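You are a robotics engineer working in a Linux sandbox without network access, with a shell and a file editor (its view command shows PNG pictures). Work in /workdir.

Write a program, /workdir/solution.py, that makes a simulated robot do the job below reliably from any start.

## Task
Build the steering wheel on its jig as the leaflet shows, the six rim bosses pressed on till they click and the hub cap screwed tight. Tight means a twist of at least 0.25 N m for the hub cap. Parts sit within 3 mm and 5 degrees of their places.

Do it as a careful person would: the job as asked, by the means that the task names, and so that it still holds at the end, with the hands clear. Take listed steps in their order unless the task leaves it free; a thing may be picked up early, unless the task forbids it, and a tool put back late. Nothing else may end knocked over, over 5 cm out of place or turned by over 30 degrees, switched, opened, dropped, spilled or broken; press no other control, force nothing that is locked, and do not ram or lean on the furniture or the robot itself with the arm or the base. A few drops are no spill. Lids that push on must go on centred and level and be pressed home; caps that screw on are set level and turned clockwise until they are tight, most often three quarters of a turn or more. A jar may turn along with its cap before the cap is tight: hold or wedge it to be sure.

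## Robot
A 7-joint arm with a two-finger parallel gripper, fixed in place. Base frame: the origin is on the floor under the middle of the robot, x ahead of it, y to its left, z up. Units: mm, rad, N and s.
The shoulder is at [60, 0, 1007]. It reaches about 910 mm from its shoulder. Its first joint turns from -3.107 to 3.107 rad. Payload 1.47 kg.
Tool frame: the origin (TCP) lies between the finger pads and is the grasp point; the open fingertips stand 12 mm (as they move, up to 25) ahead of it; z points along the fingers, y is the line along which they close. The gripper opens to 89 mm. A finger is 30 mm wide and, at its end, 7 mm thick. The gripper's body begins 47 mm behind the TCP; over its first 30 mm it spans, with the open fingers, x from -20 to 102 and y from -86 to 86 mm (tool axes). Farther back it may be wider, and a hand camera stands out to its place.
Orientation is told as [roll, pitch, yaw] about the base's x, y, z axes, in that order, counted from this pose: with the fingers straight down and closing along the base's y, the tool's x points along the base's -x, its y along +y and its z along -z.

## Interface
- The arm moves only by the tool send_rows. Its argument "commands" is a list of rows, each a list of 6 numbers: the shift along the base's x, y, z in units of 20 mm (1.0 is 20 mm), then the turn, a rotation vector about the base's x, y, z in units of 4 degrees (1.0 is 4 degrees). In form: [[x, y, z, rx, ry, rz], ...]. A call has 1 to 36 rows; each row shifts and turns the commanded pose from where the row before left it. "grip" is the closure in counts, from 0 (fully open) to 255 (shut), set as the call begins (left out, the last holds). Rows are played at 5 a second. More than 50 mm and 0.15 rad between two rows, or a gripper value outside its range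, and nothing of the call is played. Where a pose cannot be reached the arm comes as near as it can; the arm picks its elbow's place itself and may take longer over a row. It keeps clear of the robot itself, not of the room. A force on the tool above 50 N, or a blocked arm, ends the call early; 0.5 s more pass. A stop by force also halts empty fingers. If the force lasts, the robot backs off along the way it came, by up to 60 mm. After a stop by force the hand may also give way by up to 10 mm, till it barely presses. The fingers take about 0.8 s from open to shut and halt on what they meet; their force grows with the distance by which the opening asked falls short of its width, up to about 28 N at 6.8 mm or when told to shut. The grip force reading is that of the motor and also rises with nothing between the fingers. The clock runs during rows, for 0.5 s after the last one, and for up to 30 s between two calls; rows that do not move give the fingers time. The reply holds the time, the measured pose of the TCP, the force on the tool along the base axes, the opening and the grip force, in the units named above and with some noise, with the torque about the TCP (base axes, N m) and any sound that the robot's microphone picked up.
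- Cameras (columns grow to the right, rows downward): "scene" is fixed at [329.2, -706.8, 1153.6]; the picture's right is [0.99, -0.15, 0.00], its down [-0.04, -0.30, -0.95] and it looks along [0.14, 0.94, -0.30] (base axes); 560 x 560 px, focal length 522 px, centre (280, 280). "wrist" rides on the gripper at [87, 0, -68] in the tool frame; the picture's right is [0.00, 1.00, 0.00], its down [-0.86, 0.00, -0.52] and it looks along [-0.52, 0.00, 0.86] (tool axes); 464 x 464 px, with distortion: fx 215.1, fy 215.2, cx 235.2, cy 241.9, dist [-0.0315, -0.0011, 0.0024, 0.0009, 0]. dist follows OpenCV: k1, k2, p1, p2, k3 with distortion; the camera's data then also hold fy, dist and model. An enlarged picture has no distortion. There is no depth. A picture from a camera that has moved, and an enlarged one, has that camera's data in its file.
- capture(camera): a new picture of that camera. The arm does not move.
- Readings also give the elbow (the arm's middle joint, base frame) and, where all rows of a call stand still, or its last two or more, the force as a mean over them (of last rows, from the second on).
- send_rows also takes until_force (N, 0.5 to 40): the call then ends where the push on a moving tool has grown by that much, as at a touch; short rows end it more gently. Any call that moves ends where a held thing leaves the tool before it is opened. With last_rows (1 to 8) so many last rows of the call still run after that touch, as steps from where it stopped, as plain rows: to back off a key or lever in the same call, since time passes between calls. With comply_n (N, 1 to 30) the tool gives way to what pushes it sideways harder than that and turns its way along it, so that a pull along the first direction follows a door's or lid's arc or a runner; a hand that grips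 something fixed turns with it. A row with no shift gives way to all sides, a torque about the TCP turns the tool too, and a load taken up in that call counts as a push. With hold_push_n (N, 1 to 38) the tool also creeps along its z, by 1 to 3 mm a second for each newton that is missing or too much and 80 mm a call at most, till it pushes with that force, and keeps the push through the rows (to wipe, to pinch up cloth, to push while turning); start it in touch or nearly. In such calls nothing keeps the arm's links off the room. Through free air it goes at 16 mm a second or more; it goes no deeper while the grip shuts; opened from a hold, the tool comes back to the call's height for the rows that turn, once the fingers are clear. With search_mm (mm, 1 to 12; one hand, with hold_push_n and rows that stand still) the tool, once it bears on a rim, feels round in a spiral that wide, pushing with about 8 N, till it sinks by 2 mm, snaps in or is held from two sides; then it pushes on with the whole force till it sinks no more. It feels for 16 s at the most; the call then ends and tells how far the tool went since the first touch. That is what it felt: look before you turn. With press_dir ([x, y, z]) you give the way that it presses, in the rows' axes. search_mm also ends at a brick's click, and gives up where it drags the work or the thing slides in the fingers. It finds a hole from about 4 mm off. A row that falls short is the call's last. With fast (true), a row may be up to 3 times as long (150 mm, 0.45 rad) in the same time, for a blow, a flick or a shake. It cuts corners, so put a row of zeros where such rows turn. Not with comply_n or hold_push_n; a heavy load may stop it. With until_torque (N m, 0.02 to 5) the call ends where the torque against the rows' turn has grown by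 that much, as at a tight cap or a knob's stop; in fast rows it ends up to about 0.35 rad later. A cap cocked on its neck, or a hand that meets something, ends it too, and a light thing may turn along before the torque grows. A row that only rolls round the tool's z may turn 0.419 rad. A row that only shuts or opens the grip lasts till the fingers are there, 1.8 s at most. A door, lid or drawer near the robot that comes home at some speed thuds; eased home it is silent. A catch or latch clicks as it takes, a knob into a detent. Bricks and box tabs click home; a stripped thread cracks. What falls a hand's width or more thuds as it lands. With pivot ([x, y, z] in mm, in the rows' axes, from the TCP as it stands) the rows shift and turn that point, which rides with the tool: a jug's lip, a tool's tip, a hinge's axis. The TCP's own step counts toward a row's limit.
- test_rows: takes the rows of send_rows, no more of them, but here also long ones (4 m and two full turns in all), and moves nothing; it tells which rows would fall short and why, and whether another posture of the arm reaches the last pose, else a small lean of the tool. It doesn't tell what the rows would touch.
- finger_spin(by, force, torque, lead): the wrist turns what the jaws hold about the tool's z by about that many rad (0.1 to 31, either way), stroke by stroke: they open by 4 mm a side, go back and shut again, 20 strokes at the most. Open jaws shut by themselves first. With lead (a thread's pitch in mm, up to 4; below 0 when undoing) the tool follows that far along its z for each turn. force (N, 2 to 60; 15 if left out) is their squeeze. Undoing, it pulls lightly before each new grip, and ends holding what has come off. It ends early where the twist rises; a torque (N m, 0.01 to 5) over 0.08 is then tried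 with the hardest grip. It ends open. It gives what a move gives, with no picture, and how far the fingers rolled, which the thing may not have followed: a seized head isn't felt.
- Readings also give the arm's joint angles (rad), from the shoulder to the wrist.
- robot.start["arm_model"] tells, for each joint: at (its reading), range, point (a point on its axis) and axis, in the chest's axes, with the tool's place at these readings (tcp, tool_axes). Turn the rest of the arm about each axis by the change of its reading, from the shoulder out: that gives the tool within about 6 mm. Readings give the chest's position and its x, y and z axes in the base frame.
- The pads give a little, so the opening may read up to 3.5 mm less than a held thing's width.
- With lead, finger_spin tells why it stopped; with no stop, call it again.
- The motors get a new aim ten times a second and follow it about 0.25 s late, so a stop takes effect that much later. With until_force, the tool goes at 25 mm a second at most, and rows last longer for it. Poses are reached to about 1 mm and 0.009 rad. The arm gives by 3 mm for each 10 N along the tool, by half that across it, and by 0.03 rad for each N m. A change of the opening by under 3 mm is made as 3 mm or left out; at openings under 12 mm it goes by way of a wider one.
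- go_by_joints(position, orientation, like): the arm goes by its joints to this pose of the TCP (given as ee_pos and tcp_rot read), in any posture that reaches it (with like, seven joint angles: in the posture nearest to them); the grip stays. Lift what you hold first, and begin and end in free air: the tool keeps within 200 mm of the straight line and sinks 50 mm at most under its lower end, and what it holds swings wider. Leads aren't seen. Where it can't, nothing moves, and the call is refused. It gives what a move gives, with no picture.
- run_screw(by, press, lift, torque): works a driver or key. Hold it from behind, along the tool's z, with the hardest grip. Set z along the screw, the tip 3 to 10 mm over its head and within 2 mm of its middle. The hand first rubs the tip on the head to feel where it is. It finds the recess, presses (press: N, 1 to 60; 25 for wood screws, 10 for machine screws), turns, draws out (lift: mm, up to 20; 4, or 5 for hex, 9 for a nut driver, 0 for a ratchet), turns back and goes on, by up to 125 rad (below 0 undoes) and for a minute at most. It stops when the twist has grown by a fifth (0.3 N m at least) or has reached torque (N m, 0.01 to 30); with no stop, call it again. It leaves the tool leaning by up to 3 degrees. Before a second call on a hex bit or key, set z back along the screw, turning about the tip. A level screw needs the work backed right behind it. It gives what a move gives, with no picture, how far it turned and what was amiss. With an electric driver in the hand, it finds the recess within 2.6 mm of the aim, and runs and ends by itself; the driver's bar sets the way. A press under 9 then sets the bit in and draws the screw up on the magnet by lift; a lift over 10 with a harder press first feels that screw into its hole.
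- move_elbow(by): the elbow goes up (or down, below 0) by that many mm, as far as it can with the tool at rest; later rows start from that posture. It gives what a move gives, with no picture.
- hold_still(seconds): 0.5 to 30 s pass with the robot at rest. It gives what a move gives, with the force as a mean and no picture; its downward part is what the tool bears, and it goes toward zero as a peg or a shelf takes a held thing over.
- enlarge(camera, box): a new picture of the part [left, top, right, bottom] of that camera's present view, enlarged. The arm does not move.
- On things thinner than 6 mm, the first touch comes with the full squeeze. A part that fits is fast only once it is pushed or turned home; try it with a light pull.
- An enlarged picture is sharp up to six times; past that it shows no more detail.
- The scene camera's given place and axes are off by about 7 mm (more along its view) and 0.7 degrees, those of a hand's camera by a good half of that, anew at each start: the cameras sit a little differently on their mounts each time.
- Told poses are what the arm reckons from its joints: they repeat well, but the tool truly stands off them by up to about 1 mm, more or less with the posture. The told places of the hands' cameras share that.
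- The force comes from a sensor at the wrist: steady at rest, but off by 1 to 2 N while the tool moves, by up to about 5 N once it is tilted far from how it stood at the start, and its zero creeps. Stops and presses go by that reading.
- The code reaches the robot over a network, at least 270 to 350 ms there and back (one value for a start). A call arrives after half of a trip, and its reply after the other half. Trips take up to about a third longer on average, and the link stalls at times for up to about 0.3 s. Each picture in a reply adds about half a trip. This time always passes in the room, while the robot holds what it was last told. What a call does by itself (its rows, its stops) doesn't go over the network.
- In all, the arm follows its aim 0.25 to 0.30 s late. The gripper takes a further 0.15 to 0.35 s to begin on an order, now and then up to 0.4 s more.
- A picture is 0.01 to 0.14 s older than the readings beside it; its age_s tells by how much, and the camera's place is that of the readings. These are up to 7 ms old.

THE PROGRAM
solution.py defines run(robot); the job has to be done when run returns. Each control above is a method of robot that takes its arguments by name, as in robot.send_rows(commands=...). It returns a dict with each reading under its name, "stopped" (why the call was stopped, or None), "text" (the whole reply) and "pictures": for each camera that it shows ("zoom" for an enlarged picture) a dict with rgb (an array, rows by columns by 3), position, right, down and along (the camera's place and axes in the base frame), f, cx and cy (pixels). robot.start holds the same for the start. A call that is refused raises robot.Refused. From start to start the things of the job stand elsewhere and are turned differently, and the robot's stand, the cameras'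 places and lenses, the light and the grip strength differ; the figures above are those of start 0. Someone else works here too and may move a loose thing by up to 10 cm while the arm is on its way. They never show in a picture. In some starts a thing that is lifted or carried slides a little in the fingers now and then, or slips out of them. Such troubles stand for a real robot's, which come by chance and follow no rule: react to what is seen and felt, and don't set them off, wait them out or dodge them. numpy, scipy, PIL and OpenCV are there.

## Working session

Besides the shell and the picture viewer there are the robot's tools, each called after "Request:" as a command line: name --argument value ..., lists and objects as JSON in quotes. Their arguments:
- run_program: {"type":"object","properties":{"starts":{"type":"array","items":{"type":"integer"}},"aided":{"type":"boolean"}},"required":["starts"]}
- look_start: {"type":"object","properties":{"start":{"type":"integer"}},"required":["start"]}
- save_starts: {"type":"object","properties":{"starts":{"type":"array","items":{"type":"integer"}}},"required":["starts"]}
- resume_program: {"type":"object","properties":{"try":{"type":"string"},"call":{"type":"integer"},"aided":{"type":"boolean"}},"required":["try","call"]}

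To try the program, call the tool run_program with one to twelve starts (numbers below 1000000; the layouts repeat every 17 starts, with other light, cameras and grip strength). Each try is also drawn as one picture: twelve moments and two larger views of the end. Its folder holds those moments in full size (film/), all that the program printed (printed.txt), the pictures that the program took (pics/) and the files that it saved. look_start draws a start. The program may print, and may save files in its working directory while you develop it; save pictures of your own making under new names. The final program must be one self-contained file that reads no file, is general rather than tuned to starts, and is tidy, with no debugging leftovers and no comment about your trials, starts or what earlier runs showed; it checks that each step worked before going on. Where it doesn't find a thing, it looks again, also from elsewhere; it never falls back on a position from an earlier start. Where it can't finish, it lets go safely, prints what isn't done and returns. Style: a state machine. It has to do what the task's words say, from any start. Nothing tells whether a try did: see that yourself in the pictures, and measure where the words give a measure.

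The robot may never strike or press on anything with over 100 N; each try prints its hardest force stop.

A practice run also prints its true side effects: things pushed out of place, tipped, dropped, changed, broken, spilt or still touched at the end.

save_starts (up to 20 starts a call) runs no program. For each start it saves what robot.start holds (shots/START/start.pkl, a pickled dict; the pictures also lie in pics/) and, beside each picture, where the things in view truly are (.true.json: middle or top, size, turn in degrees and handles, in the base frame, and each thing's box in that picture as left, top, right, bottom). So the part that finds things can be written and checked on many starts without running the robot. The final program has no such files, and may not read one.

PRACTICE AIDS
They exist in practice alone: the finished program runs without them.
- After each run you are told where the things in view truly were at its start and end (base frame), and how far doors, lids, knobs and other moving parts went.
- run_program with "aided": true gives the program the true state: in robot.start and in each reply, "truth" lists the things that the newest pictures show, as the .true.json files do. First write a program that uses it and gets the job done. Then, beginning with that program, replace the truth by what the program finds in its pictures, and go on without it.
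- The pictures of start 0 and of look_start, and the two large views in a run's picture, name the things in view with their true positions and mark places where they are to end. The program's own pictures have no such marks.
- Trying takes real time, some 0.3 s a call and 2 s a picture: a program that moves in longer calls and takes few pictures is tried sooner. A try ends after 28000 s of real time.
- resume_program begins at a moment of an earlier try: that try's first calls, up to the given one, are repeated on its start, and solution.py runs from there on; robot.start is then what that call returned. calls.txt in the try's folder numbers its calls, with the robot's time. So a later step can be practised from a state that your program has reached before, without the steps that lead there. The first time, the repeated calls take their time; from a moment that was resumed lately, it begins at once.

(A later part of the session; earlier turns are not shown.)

```bash
cd /workdir/runs; for d in 017_*; do echo "--- $d"; grep -vE "^   |^==|^gap" $d/printed.txt | cut -c1-250; done
```

```text
--- 017_start1
LOOK: the spoke isn't where it was
LOOK: the spoke isn't where it was
GRIP: the rim segment has been moved
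CHECK: the rim segment isn't seen on its seat
INSERT: a move fell short: None
RECOVER: a move fell short: None
INSERT: a move fell short: None
RECOVER: a move fell short: None
INSERT: a move fell short: None
INSERT: a move fell short: None
RECOVER: a move fell short: None
INSERT: a move fell short: None
RECOVER: a move fell short: None
INSERT: a move fell short: None
RECOVER: a move fell short: None
INSERT: a move fell short: None
RECOVER: a move fell short: None
INSERT: a move fell short: None
INSERT: a move fell short: None
RECOVER: a move fell short: None
INSERT: a move fell short: None
RECOVER: a move fell short: None
INSERT: a move fell short: None
INSERT: a move fell short: None
RECOVER: a move fell short: None
INSERT: a move fell short: None
INSERT: a move fell short: None
RECOVER: a move fell short: None
INSERT: a move fell short: None
RECOVER: a move fell short: None
INSERT: a move fell short: None
RECOVER: a move fell short: None
INSERT: a move fell short: None
RECOVER: a move fell short: None
INSERT: a move fell short: None
RECOVER: a move fell short: None
INSERT: a move fell short: None
RECOVER: a move fell short: None
INSERT: a move fell short: None
RECOVER: a move fell short: None
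INSERT: a move fell short: None
spoke: done
rim segment: NOT DONE, 3 of 6 not fitted
rim boss: NOT DONE, 6 of 6 not fitted
hub cap: NOT DONE, 1 of 1 not fitted
--- 017_start2
INSERT: the spoke stays 9.2 mm over its seat
INSERT: the spoke stays 7.6 mm over its seat
INSERT: the spoke stays 5.2 mm over its seat
INSERT: the spoke stays 9.2 mm over its seat
spoke: done
rim segment: done
rim boss: done
hub cap: done
--- 017_start3
GRIP: a move fell short: stopped in row 4: the held thing left the tool; the commanded pose is now the measured one
GRIP: a move fell short: stopped in row 4: the held thing left the tool; the commanded pose is now the measured one
INSERT: the hub cap has slid in the hand
spoke: done
rim segment: done
rim boss: done
hub cap: done
--- 017_start4
INSERT: the spoke has slid in the hand
GRIP: a move fell short: stopped in row 4: the held thing left the tool; the commanded pose is now the measured one
CHECK: the rim segment isn't seen on its seat
INSERT: a move fell short: None
RECOVER: a move fell short: None
INSERT: a move fell short: None
RECOVER: a move fell short: None
INSERT: a move fell short: None
INSERT: a move fell short: None
RECOVER: a move fell short: None
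INSERT: a move fell short: None
INSERT: a move fell short: None
RECOVER: a move fell short: None
INSERT: a move fell short: None
RECOVER: a move fell short: None
INSERT: a move fell short: None
RECOVER: a move fell short: None
INSERT: a move fell short: None
INSERT: a move fell short: None
INSERT: a move fell short: None
RECOVER: a move fell short: None
INSERT: a move fell short: None
RECOVER: a move fell short: None
INSERT: a move fell short: None
RECOVER: a move fell short: None
INSERT: a move fell short: None
INSERT: a move fell short: None
RECOVER: a move fell short: None
INSERT: a move fell short: None
RECOVER: a move fell short: None
INSERT: a move fell short: None
RECOVER: a move fell short: None
INSERT: a move fell short: None
RECOVER: a move fell short: None
INSERT: a move fell short: None
RECOVER: a move fell short: None
INSERT: a move fell short: None
RECOVER: a move fell short: None
INSERT: a move fell short: None
INSERT: a move fell short: None
RECOVER: a move fell short: None
spoke: done
rim segment: NOT DONE, 3 of 6 not fitted
rim boss: NOT DONE, 6 of 6 not fitted
hub cap: NOT DONE, 1 of 1 not fitted
--- 017_start5
LOOK: the spoke isn't where it was
CARRY: a move fell short: stopped in row 5: the held thing left the tool; the commanded pose is now the measured one
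LOOK: the rim boss isn't where it was
INSERT: the hub cap has slid in the hand
INSERT: the hub cap has slid in the hand
INSERT: the hub cap has slid in the hand
spoke: done
rim segment: done
rim boss: done
hub cap: done
--- 017_start6
CARRY: a move fell short: stopped in row 8: the held thing left the tool; the commanded pose is now the measured one
PARK: a move fell short: stopped in row 5: the held thing left the tool; the commanded pose is now the measured one
GRIP: a move fell short: stopped in row 4: the held thing left the tool; the commanded pose is now the measured one
LOOK: the hub cap isn't where it was
INSERT: the hub cap has slid in the hand
spoke: done
rim segment: done
rim boss: done
hub cap: done
--- 017_start7
GRIP: the spoke has been moved
CHECK: the rim segment isn't seen on its seat
INSERT: a move fell short: None
RECOVER: a move fell short: None
INSERT: a move fell short: None
RECOVER: a move fell short: None
INSERT: a move fell short: None
RECOVER: a move fell short: None
INSERT: a move fell short: None
INSERT: a move fell short: None
RECOVER: a move fell short: None
INSERT: a move fell short: None
RECOVER: a move fell short: None
INSERT: a move fell short: None
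RECOVER: a move fell short: None
INSERT: a move fell short: None
RECOVER: a move fell short: None
INSERT: a move fell short: None
INSERT: a move fell short: None
INSERT: a move fell short: None
RECOVER: a move fell short: None
INSERT: a move fell short: None
RECOVER: a move fell short: None
INSERT: a move fell short: None
INSERT: a move fell short: None
RECOVER: a move fell short: None
INSERT: a move fell short: None
RECOVER: a move fell short: None
INSERT: a move fell short: None
INSERT: a move fell short: None
RECOVER: a move fell short: None
INSERT: a move fell short: None
RECOVER: a move fell short: None
INSERT: a move fell short: None
RECOVER: a move fell short: None
INSERT: a move fell short: None
RECOVER: a move fell short: None
INSERT: a move fell short: None
INSERT: a move fell short: None
RECOVER: a move fell short: None
INSERT: a move fell short: None
spoke: done
rim segment: NOT DONE, 4 of 6 not fitted
rim boss: NOT DONE, 6 of 6 not fitted
hub cap: NOT DONE, 1 of 1 not fitted
--- 017_start8
INSERT: the spoke stays 5.4 mm over its seat
GRIP: the spoke has been moved
INSERT: the rim segment stays 3.7 mm over its seat
spoke: done
rim segment: done
rim boss: done
hub cap: done
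```

```bash
cd /workdir/dev; ls; wc -l p*.py; cat build.sh resume.sh; cat p7_machine.py
```

```text
build.sh
cal0.py
data.py
devfit.py
dry.py
ed.py
f1.py
f2.py
f3.py
f4.py
lib0.py
mont.py
o2.py
o3.py
o4.py
ortho.py
p0_head.py
p1_shape.py
p2_models.py
p3_view.py
p4_kinds.py
p5_arm.py
p6_plan.py
p7_machine.py
p9_debug.py
resume.sh
shapes_dev.py
x_few.py
   88 p0_head.py
  144 p1_shape.py
  146 p2_models.py
  218 p3_view.py
  106 p4_kinds.py
  147 p5_arm.py
  222 p6_plan.py
  400 p7_machine.py
  151 p9_debug.py
 1622 total
#!/bin/bash
# usage: build.sh [final | extra files]
cd /workdir/dev
cat p0_head.py p1_shape.py p2_models.py p3_view.py p4_kinds.py p5_arm.py p6_plan.py p7_machine.py > /tmp/sol.py
if [ "$1" != final ]; then cat p9_debug.py "$@" >> /tmp/sol.py; fi
python -c "import ast;ast.parse(open('/tmp/sol.py').read())" && cp /tmp/sol.py /workdir/solution.py && wc -l /workdir/solution.py
#!/bin/bash
# usage: resume.sh run_folder call [extra]
f=$(ls /workdir/runs/$1*/ck$(printf %04d $2)_*.pk | tail -1); echo $f
cat > /tmp/x_resume.py <<F


def run(robot):
    b, state = _resume(robot, "$f")
    b.run(state)
F
shift; shift; /workdir/dev/build.sh /tmp/x_resume.py "$@"


# ---------------------------------------------------------------- the state machine

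class State(Enum):
    FIND_JIG = auto()
    CALIBRATE = auto()
    SURVEY = auto()
    CHOOSE = auto()
    LOOK = auto()
    GRIP = auto()
    CARRY = auto()
    PARK = auto()
    INSERT = auto()
    TIGHTEN = auto()
    CHECK = auto()
    PRESS = auto()
    INSPECT = auto()
    RECOVER = auto()
    GIVE_UP = auto()
    DONE = auto()


PINCH = Z * 17.0        # where the pads hold a part, in the tool frame
SLIDES = [pose((x, 0, z)) @ turned_about(PINCH, Y * turn)
          for turn in (0, 0.15, -0.15, 0.35, -0.35) for x, z in ((0, 0), (0, 6), (6, 0), (-6, 0))][1:]
MOST_SETBACKS = 40


class Builder:
    def __init__(self, robot):
        self.arm, self.bench = Arm(robot), Bench()
        self.calibrated = False
        self.setbacks = self.retries = 0
        self.grasp = self.held = self.seat = None
        self.fetching = False
        self.trouble = None

    def run(self, state=State.FIND_JIG):
        while state is not State.DONE:
            try:
                state = getattr(self, state.name.lower())()
            except Setback as setback:
                print(f"{state.name}: {setback}")
                self.setbacks += 1
                if state is State.GIVE_UP:
                    break
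                state = State.RECOVER if self.setbacks <= MOST_SETBACKS else State.GIVE_UP
        self.report()

    def report(self):
        for kind in KINDS:
            missing = len(kind.seats) - len(self.bench.filled[kind])
            print(f"{kind.name}: " + (f"NOT DONE, {missing} of {len(kind.seats)} not fitted" if missing else "done"))

    # ---- helpers

    @property
    def kind(self):
        return self.grasp.part.kind

    @property
    def held_part(self):
        return Part(self.kind, self.arm.tool @ self.held)

    @property
    def seated_part(self):
        return Part(self.kind, self.bench.jig @ self.seat.pose)

    @property
    def holding(self):
        return self.held is not None and self.arm.opening > 0.5 * self.grasp.site.width

    def travel(self, tool, opening=None):
        points = hand_points(round(max(self.arm.opening, opening or 0)))
        if self.held is not None:
            points = np.vstack([points, apply(self.held, self.kind.shape.hull)])
        self.arm.move(*self.bench.route(self.arm.aim, tool, points), opening=opening)

    def viewpoint(self, place, distance, turn=0.0):
        """A tool pose from which the camera looks at this place, from as steeply above as the arm can."""
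        for pitch in (0.3, 0.5, 0.7, 0.9, 1.1):
            tool = from_station(azimuth_of(place), radius_of(place), place[2], turn, pitch=pitch)
            tool = tool @ pose(-apply(self.arm.mount, Z * distance))
            if reachable(tool) and self.bench.hand_room(tool, FULLY_OPEN) > 10:
                return tool
        return None

    def refit(self, view, part, spread=LYING):
        """The part as the view shows it, and the support for that."""
        frame, support = locate([view], part.kind, [part.pose], pose(part.middle), spread, self.bench.covers(but=part))
        if part.kind is BOSS:
            frame = frame @ yawed(azimuth_of(frame[:3, 3]) - heading(frame))
        return Part(part.kind, frame), support

    def scan(self):
        """Notes the loose parts in view that aren't known yet; each is proved in an enlarged picture."""
        bench, view = self.bench, self.arm.look()
        found = [(score, Part(kind, frame)) for kind in KINDS if bench.unaccounted(kind)
                 for score, frame in kind.pattern.spot(view, bench.level, 0.65)]
        found = [part for _, part in sorted(found, key=lambda pair: -pair[0]) if bench.could_lie(part, view)]
        while found:
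            rivals = [part for part in found if length(part.middle - found[0].middle) < 0.6 * found[0].kind.size]
            close = self.arm.look(padded(np.vstack([part.hull for part in rivals[:4]]), 10))
            best, support = None, 0.0
            for part in rivals[:4]:
                if support < GOOD_FIT:
                    best, support = max((best, support), self.refit(close, part), key=lambda pair: pair[1])
            if support > FAIR_FIT + 0.05:
                bench.loose.append(best)
                bench.ground.append(best.hull)
            found = [part for part in found if part not in rivals and bench.could_lie(part, view)]

    def sense_hold(self, view=None):
        """Measures anew how the part lies in the hand, and tells whether it was seen there."""
        if not self.holding:
            raise Setback(f"the {self.kind.name} has slipped out of the hand")
        view = view or self.arm.look(padded(self.held_part.hull, 10))
        holds = [self.held, self.grasp.squared(self.held)] + [slide @ self.held for slide in SLIDES]
        frame, support = locate([view], self.kind, [view.tool @ held for held in holds], view.tool @ pose(PINCH), IN_HAND)
        if support > FAIR_FIT:
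            self.held = inverse(view.tool) @ frame
        return support > FAIR_FIT

    def lower(self, target, force):
        """Lowers the held part by feel, also past touches that it slides off; gives how far it stays short."""
        arm = self.arm
        for _ in range(4):
            before = arm.tool[2, 3]
            touched = arm.feel(shifted(target, -Z * 3), force, pace=1.5)["stopped"]
            gap = arm.tool[2, 3] - target[2, 3]
            if not touched or gap < 1 or before - arm.tool[2, 3] < 0.7:
                break
        return gap

    def let_go(self):
        self.arm.grip(self.grasp.site.width + 14)
        self.held = None
        self.arm.move(self.arm.aim @ pose(-Z * 12), self.arm.aim @ pose(-Z * HOVER))

    # ---- states

    def find_jig(self):
        """Finds the jig in the fixed camera's picture, or else by looking round, and then from above."""
        arm, bench = self.arm, self.bench
        scene = View(arm.call("capture", camera="scene")["pictures"]["scene"])
        rough = [frame for _, frame in JIG_PATTERN.spot(scene, BENCH_GUESS)[:1]]
        azimuths = [azimuth_of(frame[:3, 3]) for frame in rough]
        for azimuth in azimuths + [azimuth_of(arm.tool[:3, 3]) + turn for turn in (0, 0.6, -0.6, 1.2, -1.2)]:
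            arm.swing_to(from_station(azimuth, 400, BENCH_GUESS + 300, pitch=0.3))
            found = JIG_PATTERN.spot(arm.look(), BENCH_GUESS, 0.7)
            if found:
                bench.jig = found[0][1]
                for _, leaflet in LEAFLET_PATTERN.spot(scene, BENCH_GUESS)[:len(rough)]:
                    bench.leaflet = shifted(leaflet, (bench.jig - rough[0])[:3, 3])
                return State.CALIBRATE
        print("The jig is not to be seen.")
        return State.GIVE_UP

    def calibrate(self):
        """Fits the jig and the camera's true place to views from all sides; a light touch gives the height."""
        arm, bench = self.arm, self.bench
        views = []
        for twist in (2.4, 1.2, 0.0, -1.2, -2.4):
            self.travel(pointing_down(bench.jig[:3, 3] + Z * 140, twist) @ pose(X * 15), FULLY_OPEN)
            views.append(arm.look(apply(bench.jig, JIG.hull)))

        def adjust(height_spread, reaches):
            jig, correction = bench.jig, arm.correction
            sights = [Sight(view, JIG, lambda x, told=view.told: inverse(told @ correction @ pose(x[4:7], x[7:]))
                            @ jig @ pose(x[:3], Z * x[3]), [view.hand]) for view in views]
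            x = fit(sights, (15, 15, height_spread, 0.1, 6, 6, 6, 0.012, 0.012, 0.012), reaches)
            bench.jig, arm.correction = jig @ pose(x[:3], Z * x[3]), correction @ pose(x[4:7], x[7:])
            for view in views:
                view.camera = view.told @ arm.correction
            return min(sight.support(x) for sight in sights)

        adjust(10, (14, 10, 7, 5, 3))
        if adjust(10, FINE) < POOR_FIT:
            raise Setback("the jig doesn't match its pictures")
        spot = min(apply(bench.jig, ring(100, PLATE_TOP, 6, SIXTH / 2)), key=radius_of)
        touch = pointing_down(spot + Z * fingertip(0), 0.0)
        self.travel(shifted(touch, Z * 60), 0)
        arm.move(shifted(touch, Z * 25))
        if not arm.feel(shifted(touch, -Z * 25), 5, pace=2.5)["stopped"]:
            raise Setback("the jig's plate wasn't felt")
        bench.jig = shifted(bench.jig, Z * (arm.tool[2, 3] - touch[2, 3]))
        adjust(1e-3, COARSE)
        if adjust(1e-3, FINE) < FAIR_FIT:
            raise Setback("the jig's height doesn't match its pictures")
        bench.ground.append(apply(bench.jig, JIG.hull))
        self.travel(from_station(azimuth_of(bench.jig[:3, 3]), 420, bench.level + 300, pitch=0.85), FULLY_OPEN)
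        for _, leaflet in LEAFLET_PATTERN.spot(arm.look(), bench.level, 0.6)[:1]:
            bench.leaflet = leaflet
        self.calibrated = True
        return State.SURVEY

    def survey(self):
        """Looks over the bench from one place after another, till all parts are accounted for."""
        bench = self.bench
        middle = azimuth_of(bench.jig[:3, 3])
        stations = [(turn, 450, 310, 0.4) for turn in (0, 0.45, 0.9, -0.45, -0.9)]
        stations += [(turn, 350, 260, 0.0) for turn in (-1.3, -0.8, 0, 0.8, 1.3)]
        stations += [(turn, 520, 260, 0.65) for turn in (0.9, 0.5, -0.5, -0.9)]
        tools = [from_station(middle + turn, radius, bench.level + height, pitch=pitch)
                 for turn, radius, height, pitch in stations]
        if self.trouble is not None:
            tools.sort(key=lambda tool: length(tool[:3, 3] - self.trouble))
            tools[:0] = [self.viewpoint(self.trouble, 330, turn) for turn in (0.0, 0.8, -0.8)]
        for tool in tools:
            if tool is not None and any(map(bench.unaccounted, KINDS)):
                self.travel(tool, FULLY_OPEN)
                self.scan()
        self.trouble = None
        if not any(part.kind is bench.due() for part in bench.loose):
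            print(f"No further {bench.due().name} is to be found.")
            return State.GIVE_UP
        return State.CHOOSE

    def choose(self):
        """Picks the next part and its grasp: one that can be fitted at once, or else one to be brought nearer."""
        bench, kind = self.bench, self.bench.due()
        if kind is None:
            return State.INSPECT
        parts = [part for part in bench.loose if part.kind is kind]
        if not parts:
            return State.SURVEY
        blocking = [part for part in bench.loose if bench.in_the_way(part)]
        for candidates, self.fetching in (([p for p in blocking if p in parts], False), (blocking, True),
                                          (parts, False), (parts, True)):
            plan = bench.fetching_grasp if self.fetching else bench.fitting_grasp
            grasp = min(filter(None, map(plan, candidates)), key=lambda grasp: grasp.cost, default=None)
            if grasp:
                self.grasp, self.retries = grasp, 0
                return State.LOOK
        print(f"No {kind.name} can be gripped.")
        return State.GIVE_UP

    def look(self):
        """Measures the chosen part from close by."""
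        bench, grasp = self.bench, self.grasp
        self.travel(grasp.hover, FULLY_OPEN)
        part, support = self.refit(self.arm.look(padded(grasp.part.hull, 10)), grasp.part)
        if support < FAIR_FIT:
            raise Setback(f"the {part.kind.name} isn't where it was")
        change = np.linalg.norm(part.hull - grasp.part.hull, axis=1).max()
        grasp.tool = part.pose @ inverse(grasp.part.pose) @ grasp.tool
        grasp.part.pose = part.pose
        fits = reachable(grasp.tool, 2) and bench.hand_room(grasp.tool, grasp.opening, grasp.part) > 1.5
        return State.GRIP if fits and change < 8 else State.CHOOSE

    def grip(self):
        """Goes down round the part by feel, if it still lies there, closes and lifts."""
        arm, grasp, name = self.arm, self.grasp, self.kind.name
        arm.move(grasp.tool @ pose(-Z * 30), opening=grasp.opening, pace=14)
        part, support = self.refit(arm.look(padded(grasp.part.hull, 10)), grasp.part)
        if support < POOR_FIT or length(part.middle - grasp.part.middle) > 4:
            raise Setback(f"the {name} has been moved")
        if arm.feel(grasp.tool, 6)["stopped"] and length((arm.tool - grasp.tool)[:3, 3]) > 2.5:
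            raise Setback(f"the fingers met something on their way to the {name}")
        self.held = inverse(arm.tool) @ grasp.part.pose
        arm.grip(0)
        if abs(arm.opening - grasp.site.width) > 4:
            self.held = None
            raise Setback(f"the fingers closed to {arm.opening:.0f} mm, which is not on the {name}")
        self.bench.loose.remove(grasp.part)
        arm.move(shifted(arm.aim, Z * 8), shifted(arm.aim, Z * 32), pace=12)
        return State.CARRY

    def carry(self):
        """Checks the hold and takes the part to above its seat."""
        bench = self.bench
        if not self.sense_hold() or self.fetching:
            return State.PARK
        self.seat = bench.seat_for(self.kind, self.held, self.grasp.site.width)
        if self.seat is None:
            return State.PARK
        goal = self.seated_part.pose
        self.travel(shifted(goal, Z * (bench.level + TRAVEL_HEIGHT - goal[2, 3])) @ inverse(self.held))
        return State.INSERT

    def park(self):
        """Sets the held part down on a free place."""
        arm, bench, kind = self.arm, self.bench, self.kind
        place = bench.parking_place(self.held_part, self.held, round(self.grasp.site.width + 14))
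        if place is None:
            raise Setback(f"there is no room to set the {kind.name} down")
        self.travel(shifted(place, Z * 32) @ inverse(self.held))
        self.sense_hold()
        arm.move(shifted(place, Z * 28) @ inverse(self.held))
        self.lower(place @ inverse(self.held), 6)
        self.let_go()
        self.grasp.part.pose = place
        arm.grip(FULLY_OPEN)
        part, support = self.refit(arm.look(padded(self.grasp.part.hull, 12)), self.grasp.part)
        if support < FAIR_FIT:
            raise Setback(f"the {kind.name} isn't seen where it was set down")
        bench.loose.append(part)
        return State.CHOOSE

    def insert(self):
        """Lines the part up with its seat, as seen in one picture with it, and lowers it by feel."""
        arm, bench, kind, seated = self.arm, self.bench, self.kind, self.seated_part
        arm.heard = ""
        for _ in range(4):
            view = arm.look(padded(np.vstack([self.held_part.hull, seated.hull]), max(40 - kind.size / 2, 10)))
            before = self.held_part
            if not self.sense_hold(view):
                raise Setback(f"the {kind.name} isn't seen in the hand")
            if np.linalg.norm(self.held_part.hull - before.hull, axis=1).max() > 4:
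                raise Setback(f"the {kind.name} has slid in the hand")
            jig, support = refine([view], bench.wheel, bench.jig, pose(seated.middle), IN_PLACE, FINE[1:],
                                  [(kind.shape, self.held_part.pose, 1.5)])
            above = shifted((jig if support > 0.35 else bench.jig) @ self.seat.pose, Z * (kind.entry + 4))
            miss = np.linalg.norm((self.held_part.hull - Part(kind, above).hull) * (1, 1, 0.4), axis=1).max()
            target = above @ inverse(self.held)
            arm.move(shifted(target, Z * max(arm.aim[2, 3] - target[2, 3] - 6, 0)), target, pace=10)
            if miss < 1.5:
                break
        gap = self.lower(shifted(target, -Z * (kind.entry + 4 - kind.proud)), 10)
        print("gap", gap)
        if not self.holding or gap > 2.5:
            raise Setback(f"the {kind.name} stays {gap:.1f} mm over its seat")
        if kind is CAP:
            return State.TIGHTEN
        self.let_go()
        return State.CHECK

    def tighten(self):
        """Screws the cap on till the twist stops the wrist."""
        arm = self.arm
        for _ in range(4):
            stopped = arm.call("finger_spin", by=31.0, force=28, torque=0.4, lead=1.75)["stopped"]
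            if stopped:
                break
        arm.aim = arm.tool
        self.let_go()
        arm.move(pointing_down(arm.aim[:3, 3], 0.0))
        if "torque" not in str(stopped):
            raise Setback(f"the cap didn't come tight: {stopped}")
        return State.CHECK

    def check(self):
        """Proves in a picture that the part sits on its seat."""
        seated = self.grasp.part = self.seated_part
        self.arm.grip(FULLY_OPEN)
        part, support = self.refit(self.arm.look(padded(seated.hull, 8)), seated, ANYHOW)
        off = part.middle - seated.middle
        if support < POOR_FIT or length(off[:2]) > 3.5 or abs(off[2]) > 4.5 or lean(part.pose) > 0.08:
            raise Setback(f"the {self.kind.name} isn't seen on its seat")
        if self.kind is BOSS and "snap" not in self.arm.heard:
            return State.PRESS
        self.bench.fill(self.kind, self.seat)
        return State.CHOOSE

    def press(self):
        """Presses the boss home with the closed fingertips."""
        arm = self.arm
        touch = pointing_down(self.seated_part.hull.max(0) * Z + self.seated_part.middle * (1, 1, 0) + Z * fingertip(0),
                              station_of(arm.aim)[3])
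        arm.move(shifted(touch, Z * 10), opening=0, pace=10)
        arm.feel(shifted(touch, -Z * 4), 4, pace=2)
        arm.push_down(44, lambda: "snap" in arm.heard)
        arm.move(shifted(touch, Z * 60))
        if "snap" not in arm.heard:
            raise Setback("the boss didn't click")
        self.bench.fill(BOSS, self.seat)
        return State.CHOOSE

    def inspect(self):
        self.travel(from_station(azimuth_of(self.bench.jig[:3, 3]), 400, self.bench.level + 220, pitch=0.3), FULLY_OPEN)
        self.arm.look(apply(self.bench.jig, self.bench.wheel.hull))
        return State.DONE

    def recover(self):
        """Lifts clear, then tries again with a part that is still held, or looks anew where things went wrong."""
        arm, bench = self.arm, self.bench
        arm.aim = arm.tool
        if not self.calibrated:
            arm.move(shifted(arm.aim, Z * 80))
            return State.FIND_JIG
        if self.holding:
            arm.move(shifted(arm.aim, Z * max(bench.level + TRAVEL_HEIGHT - self.held_part.hull[:, 2].min(), 0)), pace=12)
            self.retries += 1
            return State.CARRY if self.retries < 3 else State.PARK
        if self.grasp:
            self.trouble = (self.grasp.part if self.held is None else self.held_part).middle * (1, 1, 0) + Z * bench.level
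            bench.forget_near(self.trouble)
            self.held = None
            arm.grip(max(arm.opening + 10, self.grasp.opening))
            arm.move(arm.aim @ pose(-Z * 40))
        return State.SURVEY

    def give_up(self):
        """Sets down what is held and takes the hand away."""
        return State.DONE


def run(robot):
    Builder(robot).run()
```

```bash
cd /workdir/dev; cat p5_arm.py p6_plan.py
```

```text
# ---------------------------------------------------------------- the arm

ZERO_ORIENTATION = np.diag([-1.0, 1.0, -1.0, 1.0])
POINTING_DOWN = np.diag([1.0, -1.0, -1.0, 1.0])
FULLY_OPEN = 89
STILL = [0.0] * 6


class Setback(Exception):
    """A step didn't work out as it should."""


def reachable(tool, slack=0.0):
    """Whether the arm is long enough for this pose, with its last joint off the ends of its range."""
    x, y, z = -apply(inverse(tool), SHOULDER)
    return np.hypot(z - 247, np.hypot(x, y) - 76) < 640 + slack and abs(np.arctan2(y, x)) < 2.8 + slack / 40


def from_station(azimuth, radius, height, twist=0.0, roll=0.0, pitch=0.0):
    """A tool pose in terms of the arm: with no twist the camera is on the outside; pitch points the fingers to its side."""
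    place = SHOULDER * (1, 1, 0) + (*polar(radius, azimuth), height)
    return pose(place, Z * (azimuth + twist)) @ pose(turn=(roll, -pitch, 0)) @ POINTING_DOWN


def azimuth_of(point):
    return np.arctan2(point[1] - SHOULDER[1], point[0] - SHOULDER[0])


def radius_of(point):
    return length(point[:2] - SHOULDER[:2])


def station_of(tool):
    frame = tool @ POINTING_DOWN
    swing = unit(np.cross(frame[2, :3], Z)) * np.arccos(min(1.0, frame[2, 2]))
    azimuth = azimuth_of(tool[:3, 3])
    twist = wrap(heading(frame @ pose(turn=-swing)) - azimuth)
    return np.array([azimuth, radius_of(tool[:3, 3]), tool[2, 3], twist, swing[0], -swing[1]])


def pointing_down(place, twist):
    return from_station(azimuth_of(place), radius_of(place), place[2], twist)


class Arm:
    """The robot's controls, with the commanded pose and the hand camera's calibration kept track of."""

    def __init__(self, robot):
        self.robot = robot
        self.read(robot.start)
        self.aim = self.tool
        self.lens = View(robot.start["pictures"]["wrist"])
        self.mount = inverse(self.tool) @ self.lens.told
        self.correction = np.eye(4)
        self.heard = ""

    def read(self, reply):
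        turn = Rotation.from_euler("xyz", reply["tcp_rot"]).as_rotvec()
        self.tool = pose(reply["ee_pos"], turn) @ ZERO_ORIENTATION
        self.opening = float(reply["opening"])
        self.force = np.array(reply["wrist_force"], float)

    def call(self, name, **arguments):
        try:
            reply = getattr(self.robot, name)(**arguments)
        except self.robot.Refused as refusal:
            raise Setback(f"{name} was refused: {refusal}") from refusal
        if "ee_pos" in reply:
            self.read(reply)
        self.heard += str(reply.get("heard", ""))
        return reply

    def rows_through(self, targets, pace):
        rows, here = [], self.aim
        for target in targets:
            shift, turn = target[:3, 3] - here[:3, 3], turn_between(here, target)
            count = int(max(length(shift) / pace, length(turn) / 0.14)) + 1
            rows += [[float(value) / count for value in (*shift / 20, *np.degrees(turn) / 4)]] * count
            here = target
        return rows

    def play(self, rows, end, opening=None, **options):
        """Plays rows that lead to the pose 'end' and gives the last reply."""
        if opening is not None:
            options["grip"] = int(np.clip(round((89.3 - opening) / 0.351), 0, 255))
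        for first in range(0, len(rows), 36):
            reply = self.call("send_rows", commands=rows[first:first + 36], **options)
            if reply["stopped"]:
                break
        self.aim = self.tool if reply["stopped"] else end
        return reply

    def move(self, *targets, opening=None, pace=46.0):
        """A move through free air."""
        reply = self.play(self.rows_through(targets, pace), targets[-1], opening)
        if reply["stopped"] or length((self.tool - self.aim)[:3, 3]) > 4:
            self.aim = self.tool
            raise Setback(f"a move fell short: {reply['stopped']}")
        self.aim = shifted(self.aim, 0.4 * (self.tool - self.aim)[:3, 3])

    def feel(self, target, force, pace=4.0):
        """A move that ends at a touch; gives the reply."""
        start, way = self.aim, unit((target - self.aim)[:3, 3])
        reply = self.play(self.rows_through([target], pace), target, until_force=force)
        if reply["stopped"]:
            self.aim = shifted(start, way * (way @ (self.tool - start)[:3, 3]))
        return reply

    def push_down(self, limit, done):
        """From a touch on, pushes ever harder and gives way to the sides, till it is done or the force is at its limit."""
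        zero = self.force
        for _ in range(16):
            force = self.force - zero
            if done() or force[2] > limit - 1.5 or length(force) > limit + 2:
                break
            depth = min(3.5, (limit - force[2]) / 2.8)
            target = shifted(self.aim, (*force[:2] / 6, -depth))
            self.play(self.rows_through([target], 2.0) + [STILL], target)

    def grip(self, opening):
        self.play([STILL], self.aim, opening)

    def swing_to(self, tool):
        """Goes by the joints into the posture with the elbow up."""
        azimuth, _, _, twist, _, _ = station_of(tool)
        orientation = Rotation.from_matrix((tool @ ZERO_ORIENTATION)[:3, :3]).as_euler("xyz")
        self.call("go_by_joints", position=tool[:3, 3].tolist(), orientation=orientation.tolist(),
                  like=[float(azimuth), 0.0, 0.0, 1.9, 0.0, 1.2, float(-twist)])
        self.aim = self.tool

    def look(self, points=None):
        """A picture from the hand's camera, enlarged to show these points, or else all of its view."""
        size = min(self.lens.rgb.shape[:2])
        box = [0, 0, size, size]
        if points is not None:
            self.lens.camera = self.tool @ self.mount @ self.correction
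            pixels = np.clip(self.lens.project(points), 0, size)
            side = int(np.clip(1.1 * np.ptp(pixels, axis=0).max() + 16, size / 6 + 1, size))
            left, top = np.clip((pixels.min(0) + pixels.max(0) - side) / 2, 0, size - side).astype(int).tolist()
            box = [left, top, left + side, top + side]
        view = View(self.call("enlarge", camera="wrist", box=box)["pictures"]["zoom"])
        self.tool = view.told @ inverse(self.mount)
        view.camera, view.tool = view.told @ self.correction, self.tool
        view.hand = (hand_shape(round(self.opening)), self.tool, 1.5)
        return view


# ---------------------------------------------------------------- planning

HOVER = 70.0            # how far the hand stands back from a grasp to look
TRAVEL_HEIGHT = 60.0    # over the bench; the wheel and all loose parts are lower
TILTS = np.radians([0, 5, 9, 13, 17, 21, 25, 30, 35, 40, 45])


@dataclass
class Grasp:
    part: Part
    site: Site
    angle: float
    tool: np.ndarray
    opening: int
    cost: float

    @property
    def hover(self):
        return self.tool @ pose(-Z * HOVER)

    def squared(self, held):
        """How a part that lay so between the open fingers lies once the pads have turned it square."""
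        line = held[:3, :3] @ (*polar(1.0, self.angle + PI / 2), 0)
        turn = np.cross(line, Y * np.sign(line[1]))
        return turned_about(apply(held, self.site.point), unit(turn) * np.arcsin(length(turn))) @ held


@dataclass
class Seat:
    """A free place on the wheel, as a pose in the jig's frame."""
    index: int
    pose: np.ndarray
    cost: float


class Bench:
    """What is known of the bench, and the plans that follow from it."""

    def __init__(self):
        self.jig = self.leaflet = None
        self.wheel = Shape()
        self.wheel.add(JIG, np.eye(4))
        self.filled = {kind: set() for kind in KINDS}
        self.loose = []
        self.ground = []

    @property
    def level(self):
        return self.jig[2, 3]

    def due(self):
        """The kind of part that the leaflet asks for next."""
        return next((kind for kind in KINDS if len(self.filled[kind]) < len(kind.seats)), None)

    def unaccounted(self, kind):
        return len(kind.seats) > len(self.filled[kind]) + sum(part.kind is kind for part in self.loose)

    def could_lie(self, part, view):
        """Whether a part that seems to be there is neither a known thing nor a drawing on the leaflet."""
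        middle = part.middle[None]
        if self.leaflet is not None:
            into = inverse(self.leaflet)
            if LEAFLET.hides(apply(into, middle), (into @ view.camera)[:3, 3], 0)[0]:
                return False
        around = middle + ring(part.kind.size + 12, -10, 16)
        on_bench = np.maximum(view.shows("grey", around), view.shows("tan", around)).mean() > 0.4
        return on_bench and self.unaccounted(part.kind) and radius_of(part.middle) < 930 and self.room(middle) > 6

    def fill(self, kind, seat):
        self.filled[kind].add(seat.index)
        self.wheel.add(kind.shape, seat.pose)

    def forget_near(self, place):
        self.loose = [part for part in self.loose if length((part.middle - place)[:2]) > 150 + part.kind.size]

    def in_the_way(self, part):
        """Whether the part lies where the handle of a spoke is still to come."""
        skin = apply(inverse(self.jig) @ part.pose, part.kind.shape.skin)
        for index in set(range(6)) - self.filled[SPOKE]:
            x, y, z = apply(yawed(-index * SIXTH), skin).T
            if ((x > 120) & (x < 176) & (abs(y) < 13) & (z > 14)).any():
                return True
        return False

    def covers(self, but=None):
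        """All that may hide a thing in a picture."""
        things = [(self.wheel, self.jig, 0.0)] + [(p.kind.shape, p.pose, 0.0) for p in self.loose if p is not but]
        return things + ([] if self.leaflet is None else [(LEAFLET, self.leaflet, 0.0)])

    def room_above(self, points):
        """The clearance, beyond a safe margin, from the leaflet and from the robot's own column."""
        room = np.linalg.norm((points - SHOULDER)[:, :2], axis=1).min() - 95
        if self.leaflet is not None:
            room = min(room, LEAFLET.clearance(apply(inverse(self.leaflet), points)) - 12)
        return room

    def room(self, points, but=None):
        """The clearance of these points from everything on the bench."""
        room, low = self.room_above(points) + 4, points[points[:, 2] < self.level + 75]
        things = [(self.wheel, self.jig, self.jig[:3, 3], 175)]
        things += [(p.kind.shape, p.pose, p.middle, p.kind.size) for p in self.loose if p is not but]
        for shape, frame, middle, size in things:
            near = low[np.linalg.norm(low - middle, axis=1) < size + 30]
            room = min(room, shape.clearance(apply(inverse(frame), near), 22.0) if len(near) else 30.0)
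        return room

    def hand_room(self, tool, opening, but=None):
        return self.room(apply(tool, hand_points(opening)), but)

    def grasps_at(self, part, site, angle, z):
        """Grasps with the fingers along z: wide or narrow on their way in, as deep as the bench allows or shallower."""
        contact, tip, floor = apply(part.pose, site.point), fingertip(site.width), self.level + site.floor
        y = unit(np.cross(z, part.pose[:3, :3] @ (*polar(1.0, angle + PI / 2), 0)))
        tool = np.eye(4)
        tool[:3, :3] = np.c_[np.cross(y, z), y, z]
        rise, depth = tool[2, 0], site.point[2] - site.tip_height
        from_corner = (contact[2] - floor) / (abs(rise) - z[2]) if abs(rise) > 0.19 else 15.0
        tool[:3, 3] = contact - tool[:3, :3] @ (np.sign(rise) * min(from_corner - 15, 0), 0, tip - depth)
        if not reachable(tool, 3):
            return
        skin = apply(inverse(tool) @ part.pose, part.kind.shape.skin)
        between = skin[(abs(skin[:, 0]) < 17) & (skin[:, 2] < tip) & (skin[:, 2] > tip - 45), 1]
        if not len(between) or np.ptp(between) > site.width + 11:
            return
        tool = tool @ pose(Y * (between.min() + between.max()) / 2)
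        cost = site.cost + 10 * lean(tool) + 5 * abs(y[2]) + 0.3 * abs(station_of(tool)[3])
        for spare in (16, 8):
            opening = int(np.ptp(between) + spare)
            lowest = min(apply(tool, hand_points(width))[:, 2].min() for width in (opening, round(site.width)))
            least = max(floor - lowest, 0) / -z[2]
            for back in (least, least + 4, least + 9.5):
                if depth - back >= 2.5:
                    penalty = 8 / (depth - back) - 8 / depth + (16 - spare) / 12
                    yield Grasp(part, site, angle, tool @ pose(-Z * back), opening, cost + penalty)

    def grasps(self, part, site, tilts):
        """The grasps within reach that meet nothing else, from the least tilt away from the robot on."""
        outward = azimuth_of(apply(part.pose, site.point))
        square = outward + wrap(heading(part.pose) + site.angles[0] - outward, PI / 2)
        for tilt in tilts:
            ways = [outward, square] if tilt and abs(square - outward) > 0.05 else [outward]
            found = [grasp for way in ways for angle in site.angles
                     for grasp in self.grasps_at(part, site, angle, np.array([*polar(np.sin(tilt), way), -np.cos(tilt)]))]
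            for grasp in sorted(found, key=lambda g: g.cost):
                steps = [(grasp.tool @ pose(-Z * back), grasp.opening) for back in (0, 12, 25, 45)]
                if (reachable(grasp.tool) and reachable(grasp.hover, 2)
                        and all(self.hand_room(*step, part) > 2.5 for step in steps + [(grasp.hover, FULLY_OPEN)])):
                    yield grasp

    def seat_for(self, kind, held, width):
        """The best free seat for a part that lies so in the hand."""
        seats = []
        for index in set(range(len(kind.seats))) - self.filled[kind]:
            for spin in np.arange(24 if kind.round else 1) * PI / 12:
                seat = kind.seats[index] @ yawed(spin)
                tool = self.jig @ seat @ inverse(held)
                if reachable(tool) and lean(tool) < 0.3 and tool[2, 2] < 0:
                    seats.append(Seat(index, seat, abs(station_of(tool)[3])))
        for seat in sorted(seats, key=lambda s: s.cost):
            tool = self.jig @ seat.pose @ inverse(held)
            if (min(self.hand_room(tool, round(width + spare)) for spare in (0, 14)) > 0
                    and self.hand_room(tool @ pose(-Z * HOVER), FULLY_OPEN) > 3):
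                return seat
        return None

    def fitting_grasp(self, part):
        """The best grasp by which the part can go straight to a seat."""
        best = None
        for grasp in islice(self.grasps(part, part.kind.sites[0], TILTS[:3]), 2 if part.kind.round else 6):
            seat = self.seat_for(part.kind, inverse(grasp.tool) @ part.pose, grasp.site.width)
            if seat:
                grasp.cost += seat.cost
                best = grasp if best is None or grasp.cost < best.cost else best
        return best

    def fetching_grasp(self, part):
        """A grasp that is only good enough to bring the part to a better place."""
        found = [next(self.grasps(part, site, TILTS), None) for site in part.kind.sites]
        return min(filter(None, found), key=lambda g: g.cost, default=None)

    def parking_place(self, part, held, opening):
        """A free place on the bench, where a held part can be set down and then taken properly."""
        kind, ground = part.kind, ConvexHull(np.vstack(self.ground)[:, :2]).equations
        azimuth = azimuth_of(self.jig[:3, 3])
        spots = [from_station(azimuth + along / radius, radius, self.level)[:3, 3]
                 for radius in range(330, 650, 30) for along in range(-750, 751, 30)]
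        for spot in sorted(spots, key=lambda spot: length(spot - part.middle) + 0.5 * radius_of(spot)):
            for turn in sorted(np.arange(-6, 6) * PI / 6, key=abs):
                parked = Part(kind, pose(spot, Z * (heading(part.pose) + turn)) @ pose(-kind.middle * (1, 1, 0)))
                tool = parked.pose @ inverse(held)
                if ((parked.hull[:, :2] @ ground[:, :2].T + ground[:, 2]).max() < 0 and reachable(tool, -8)
                        and np.linalg.norm((parked.hull - self.jig[:3, 3])[:, :2], axis=1).min() > 200
                        and self.room(apply(parked.pose, kind.shape.skin[::4])) > 16
                        and self.hand_room(tool, opening) > 6 and self.hand_room(tool @ pose(-Z * HOVER), opening) > 6
                        and (kind is not self.due() or self.fitting_grasp(parked))):
                    return parked.pose
        return None

    def route(self, start, end, points):
        """Tool poses from start to end: up, round the robot's column and clear of the leaflet, and down."""
        first, last = station_of(start), station_of(end)
        last[0] = first[0] + wrap(last[0] - first[0])
        for station, tool in ((first, start), (last, end)):
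            station[2] += max(self.level + TRAVEL_HEIGHT - apply(tool, points)[:, 2].min(), 0)
        best = (-np.inf, [])
        for limit in (2000, 620, 540, 460, 380):
            inward = [np.minimum(station, (np.inf, limit, np.inf, np.inf, np.inf, np.inf)) for station in (first, last)]
            stations, poses = [first, *inward, last], [from_station(*first)]
            for a, b in zip(stations[:-1], stations[1:]):
                change = b - a
                distance = length((change[0] * max(a[1], b[1]), change[1], change[2]))
                count = int(np.ceil(max(distance / 45, length((change[0] + change[3], *change[4:])) / 0.135)))
                poses += [from_station(*(a + change * (k + 1) / count)) for k in range(count)]
            room = min(min(self.room_above(apply(tool, points)), 0) - 100 * (not reachable(tool, 6)) for tool in poses)
            best = max(best, (room, poses), key=lambda option: option[0])
            if room >= 0:
                break
        if best[0] < -8:
            raise Setback("there is no free way for the hand")
        return best[1] + [end]
```

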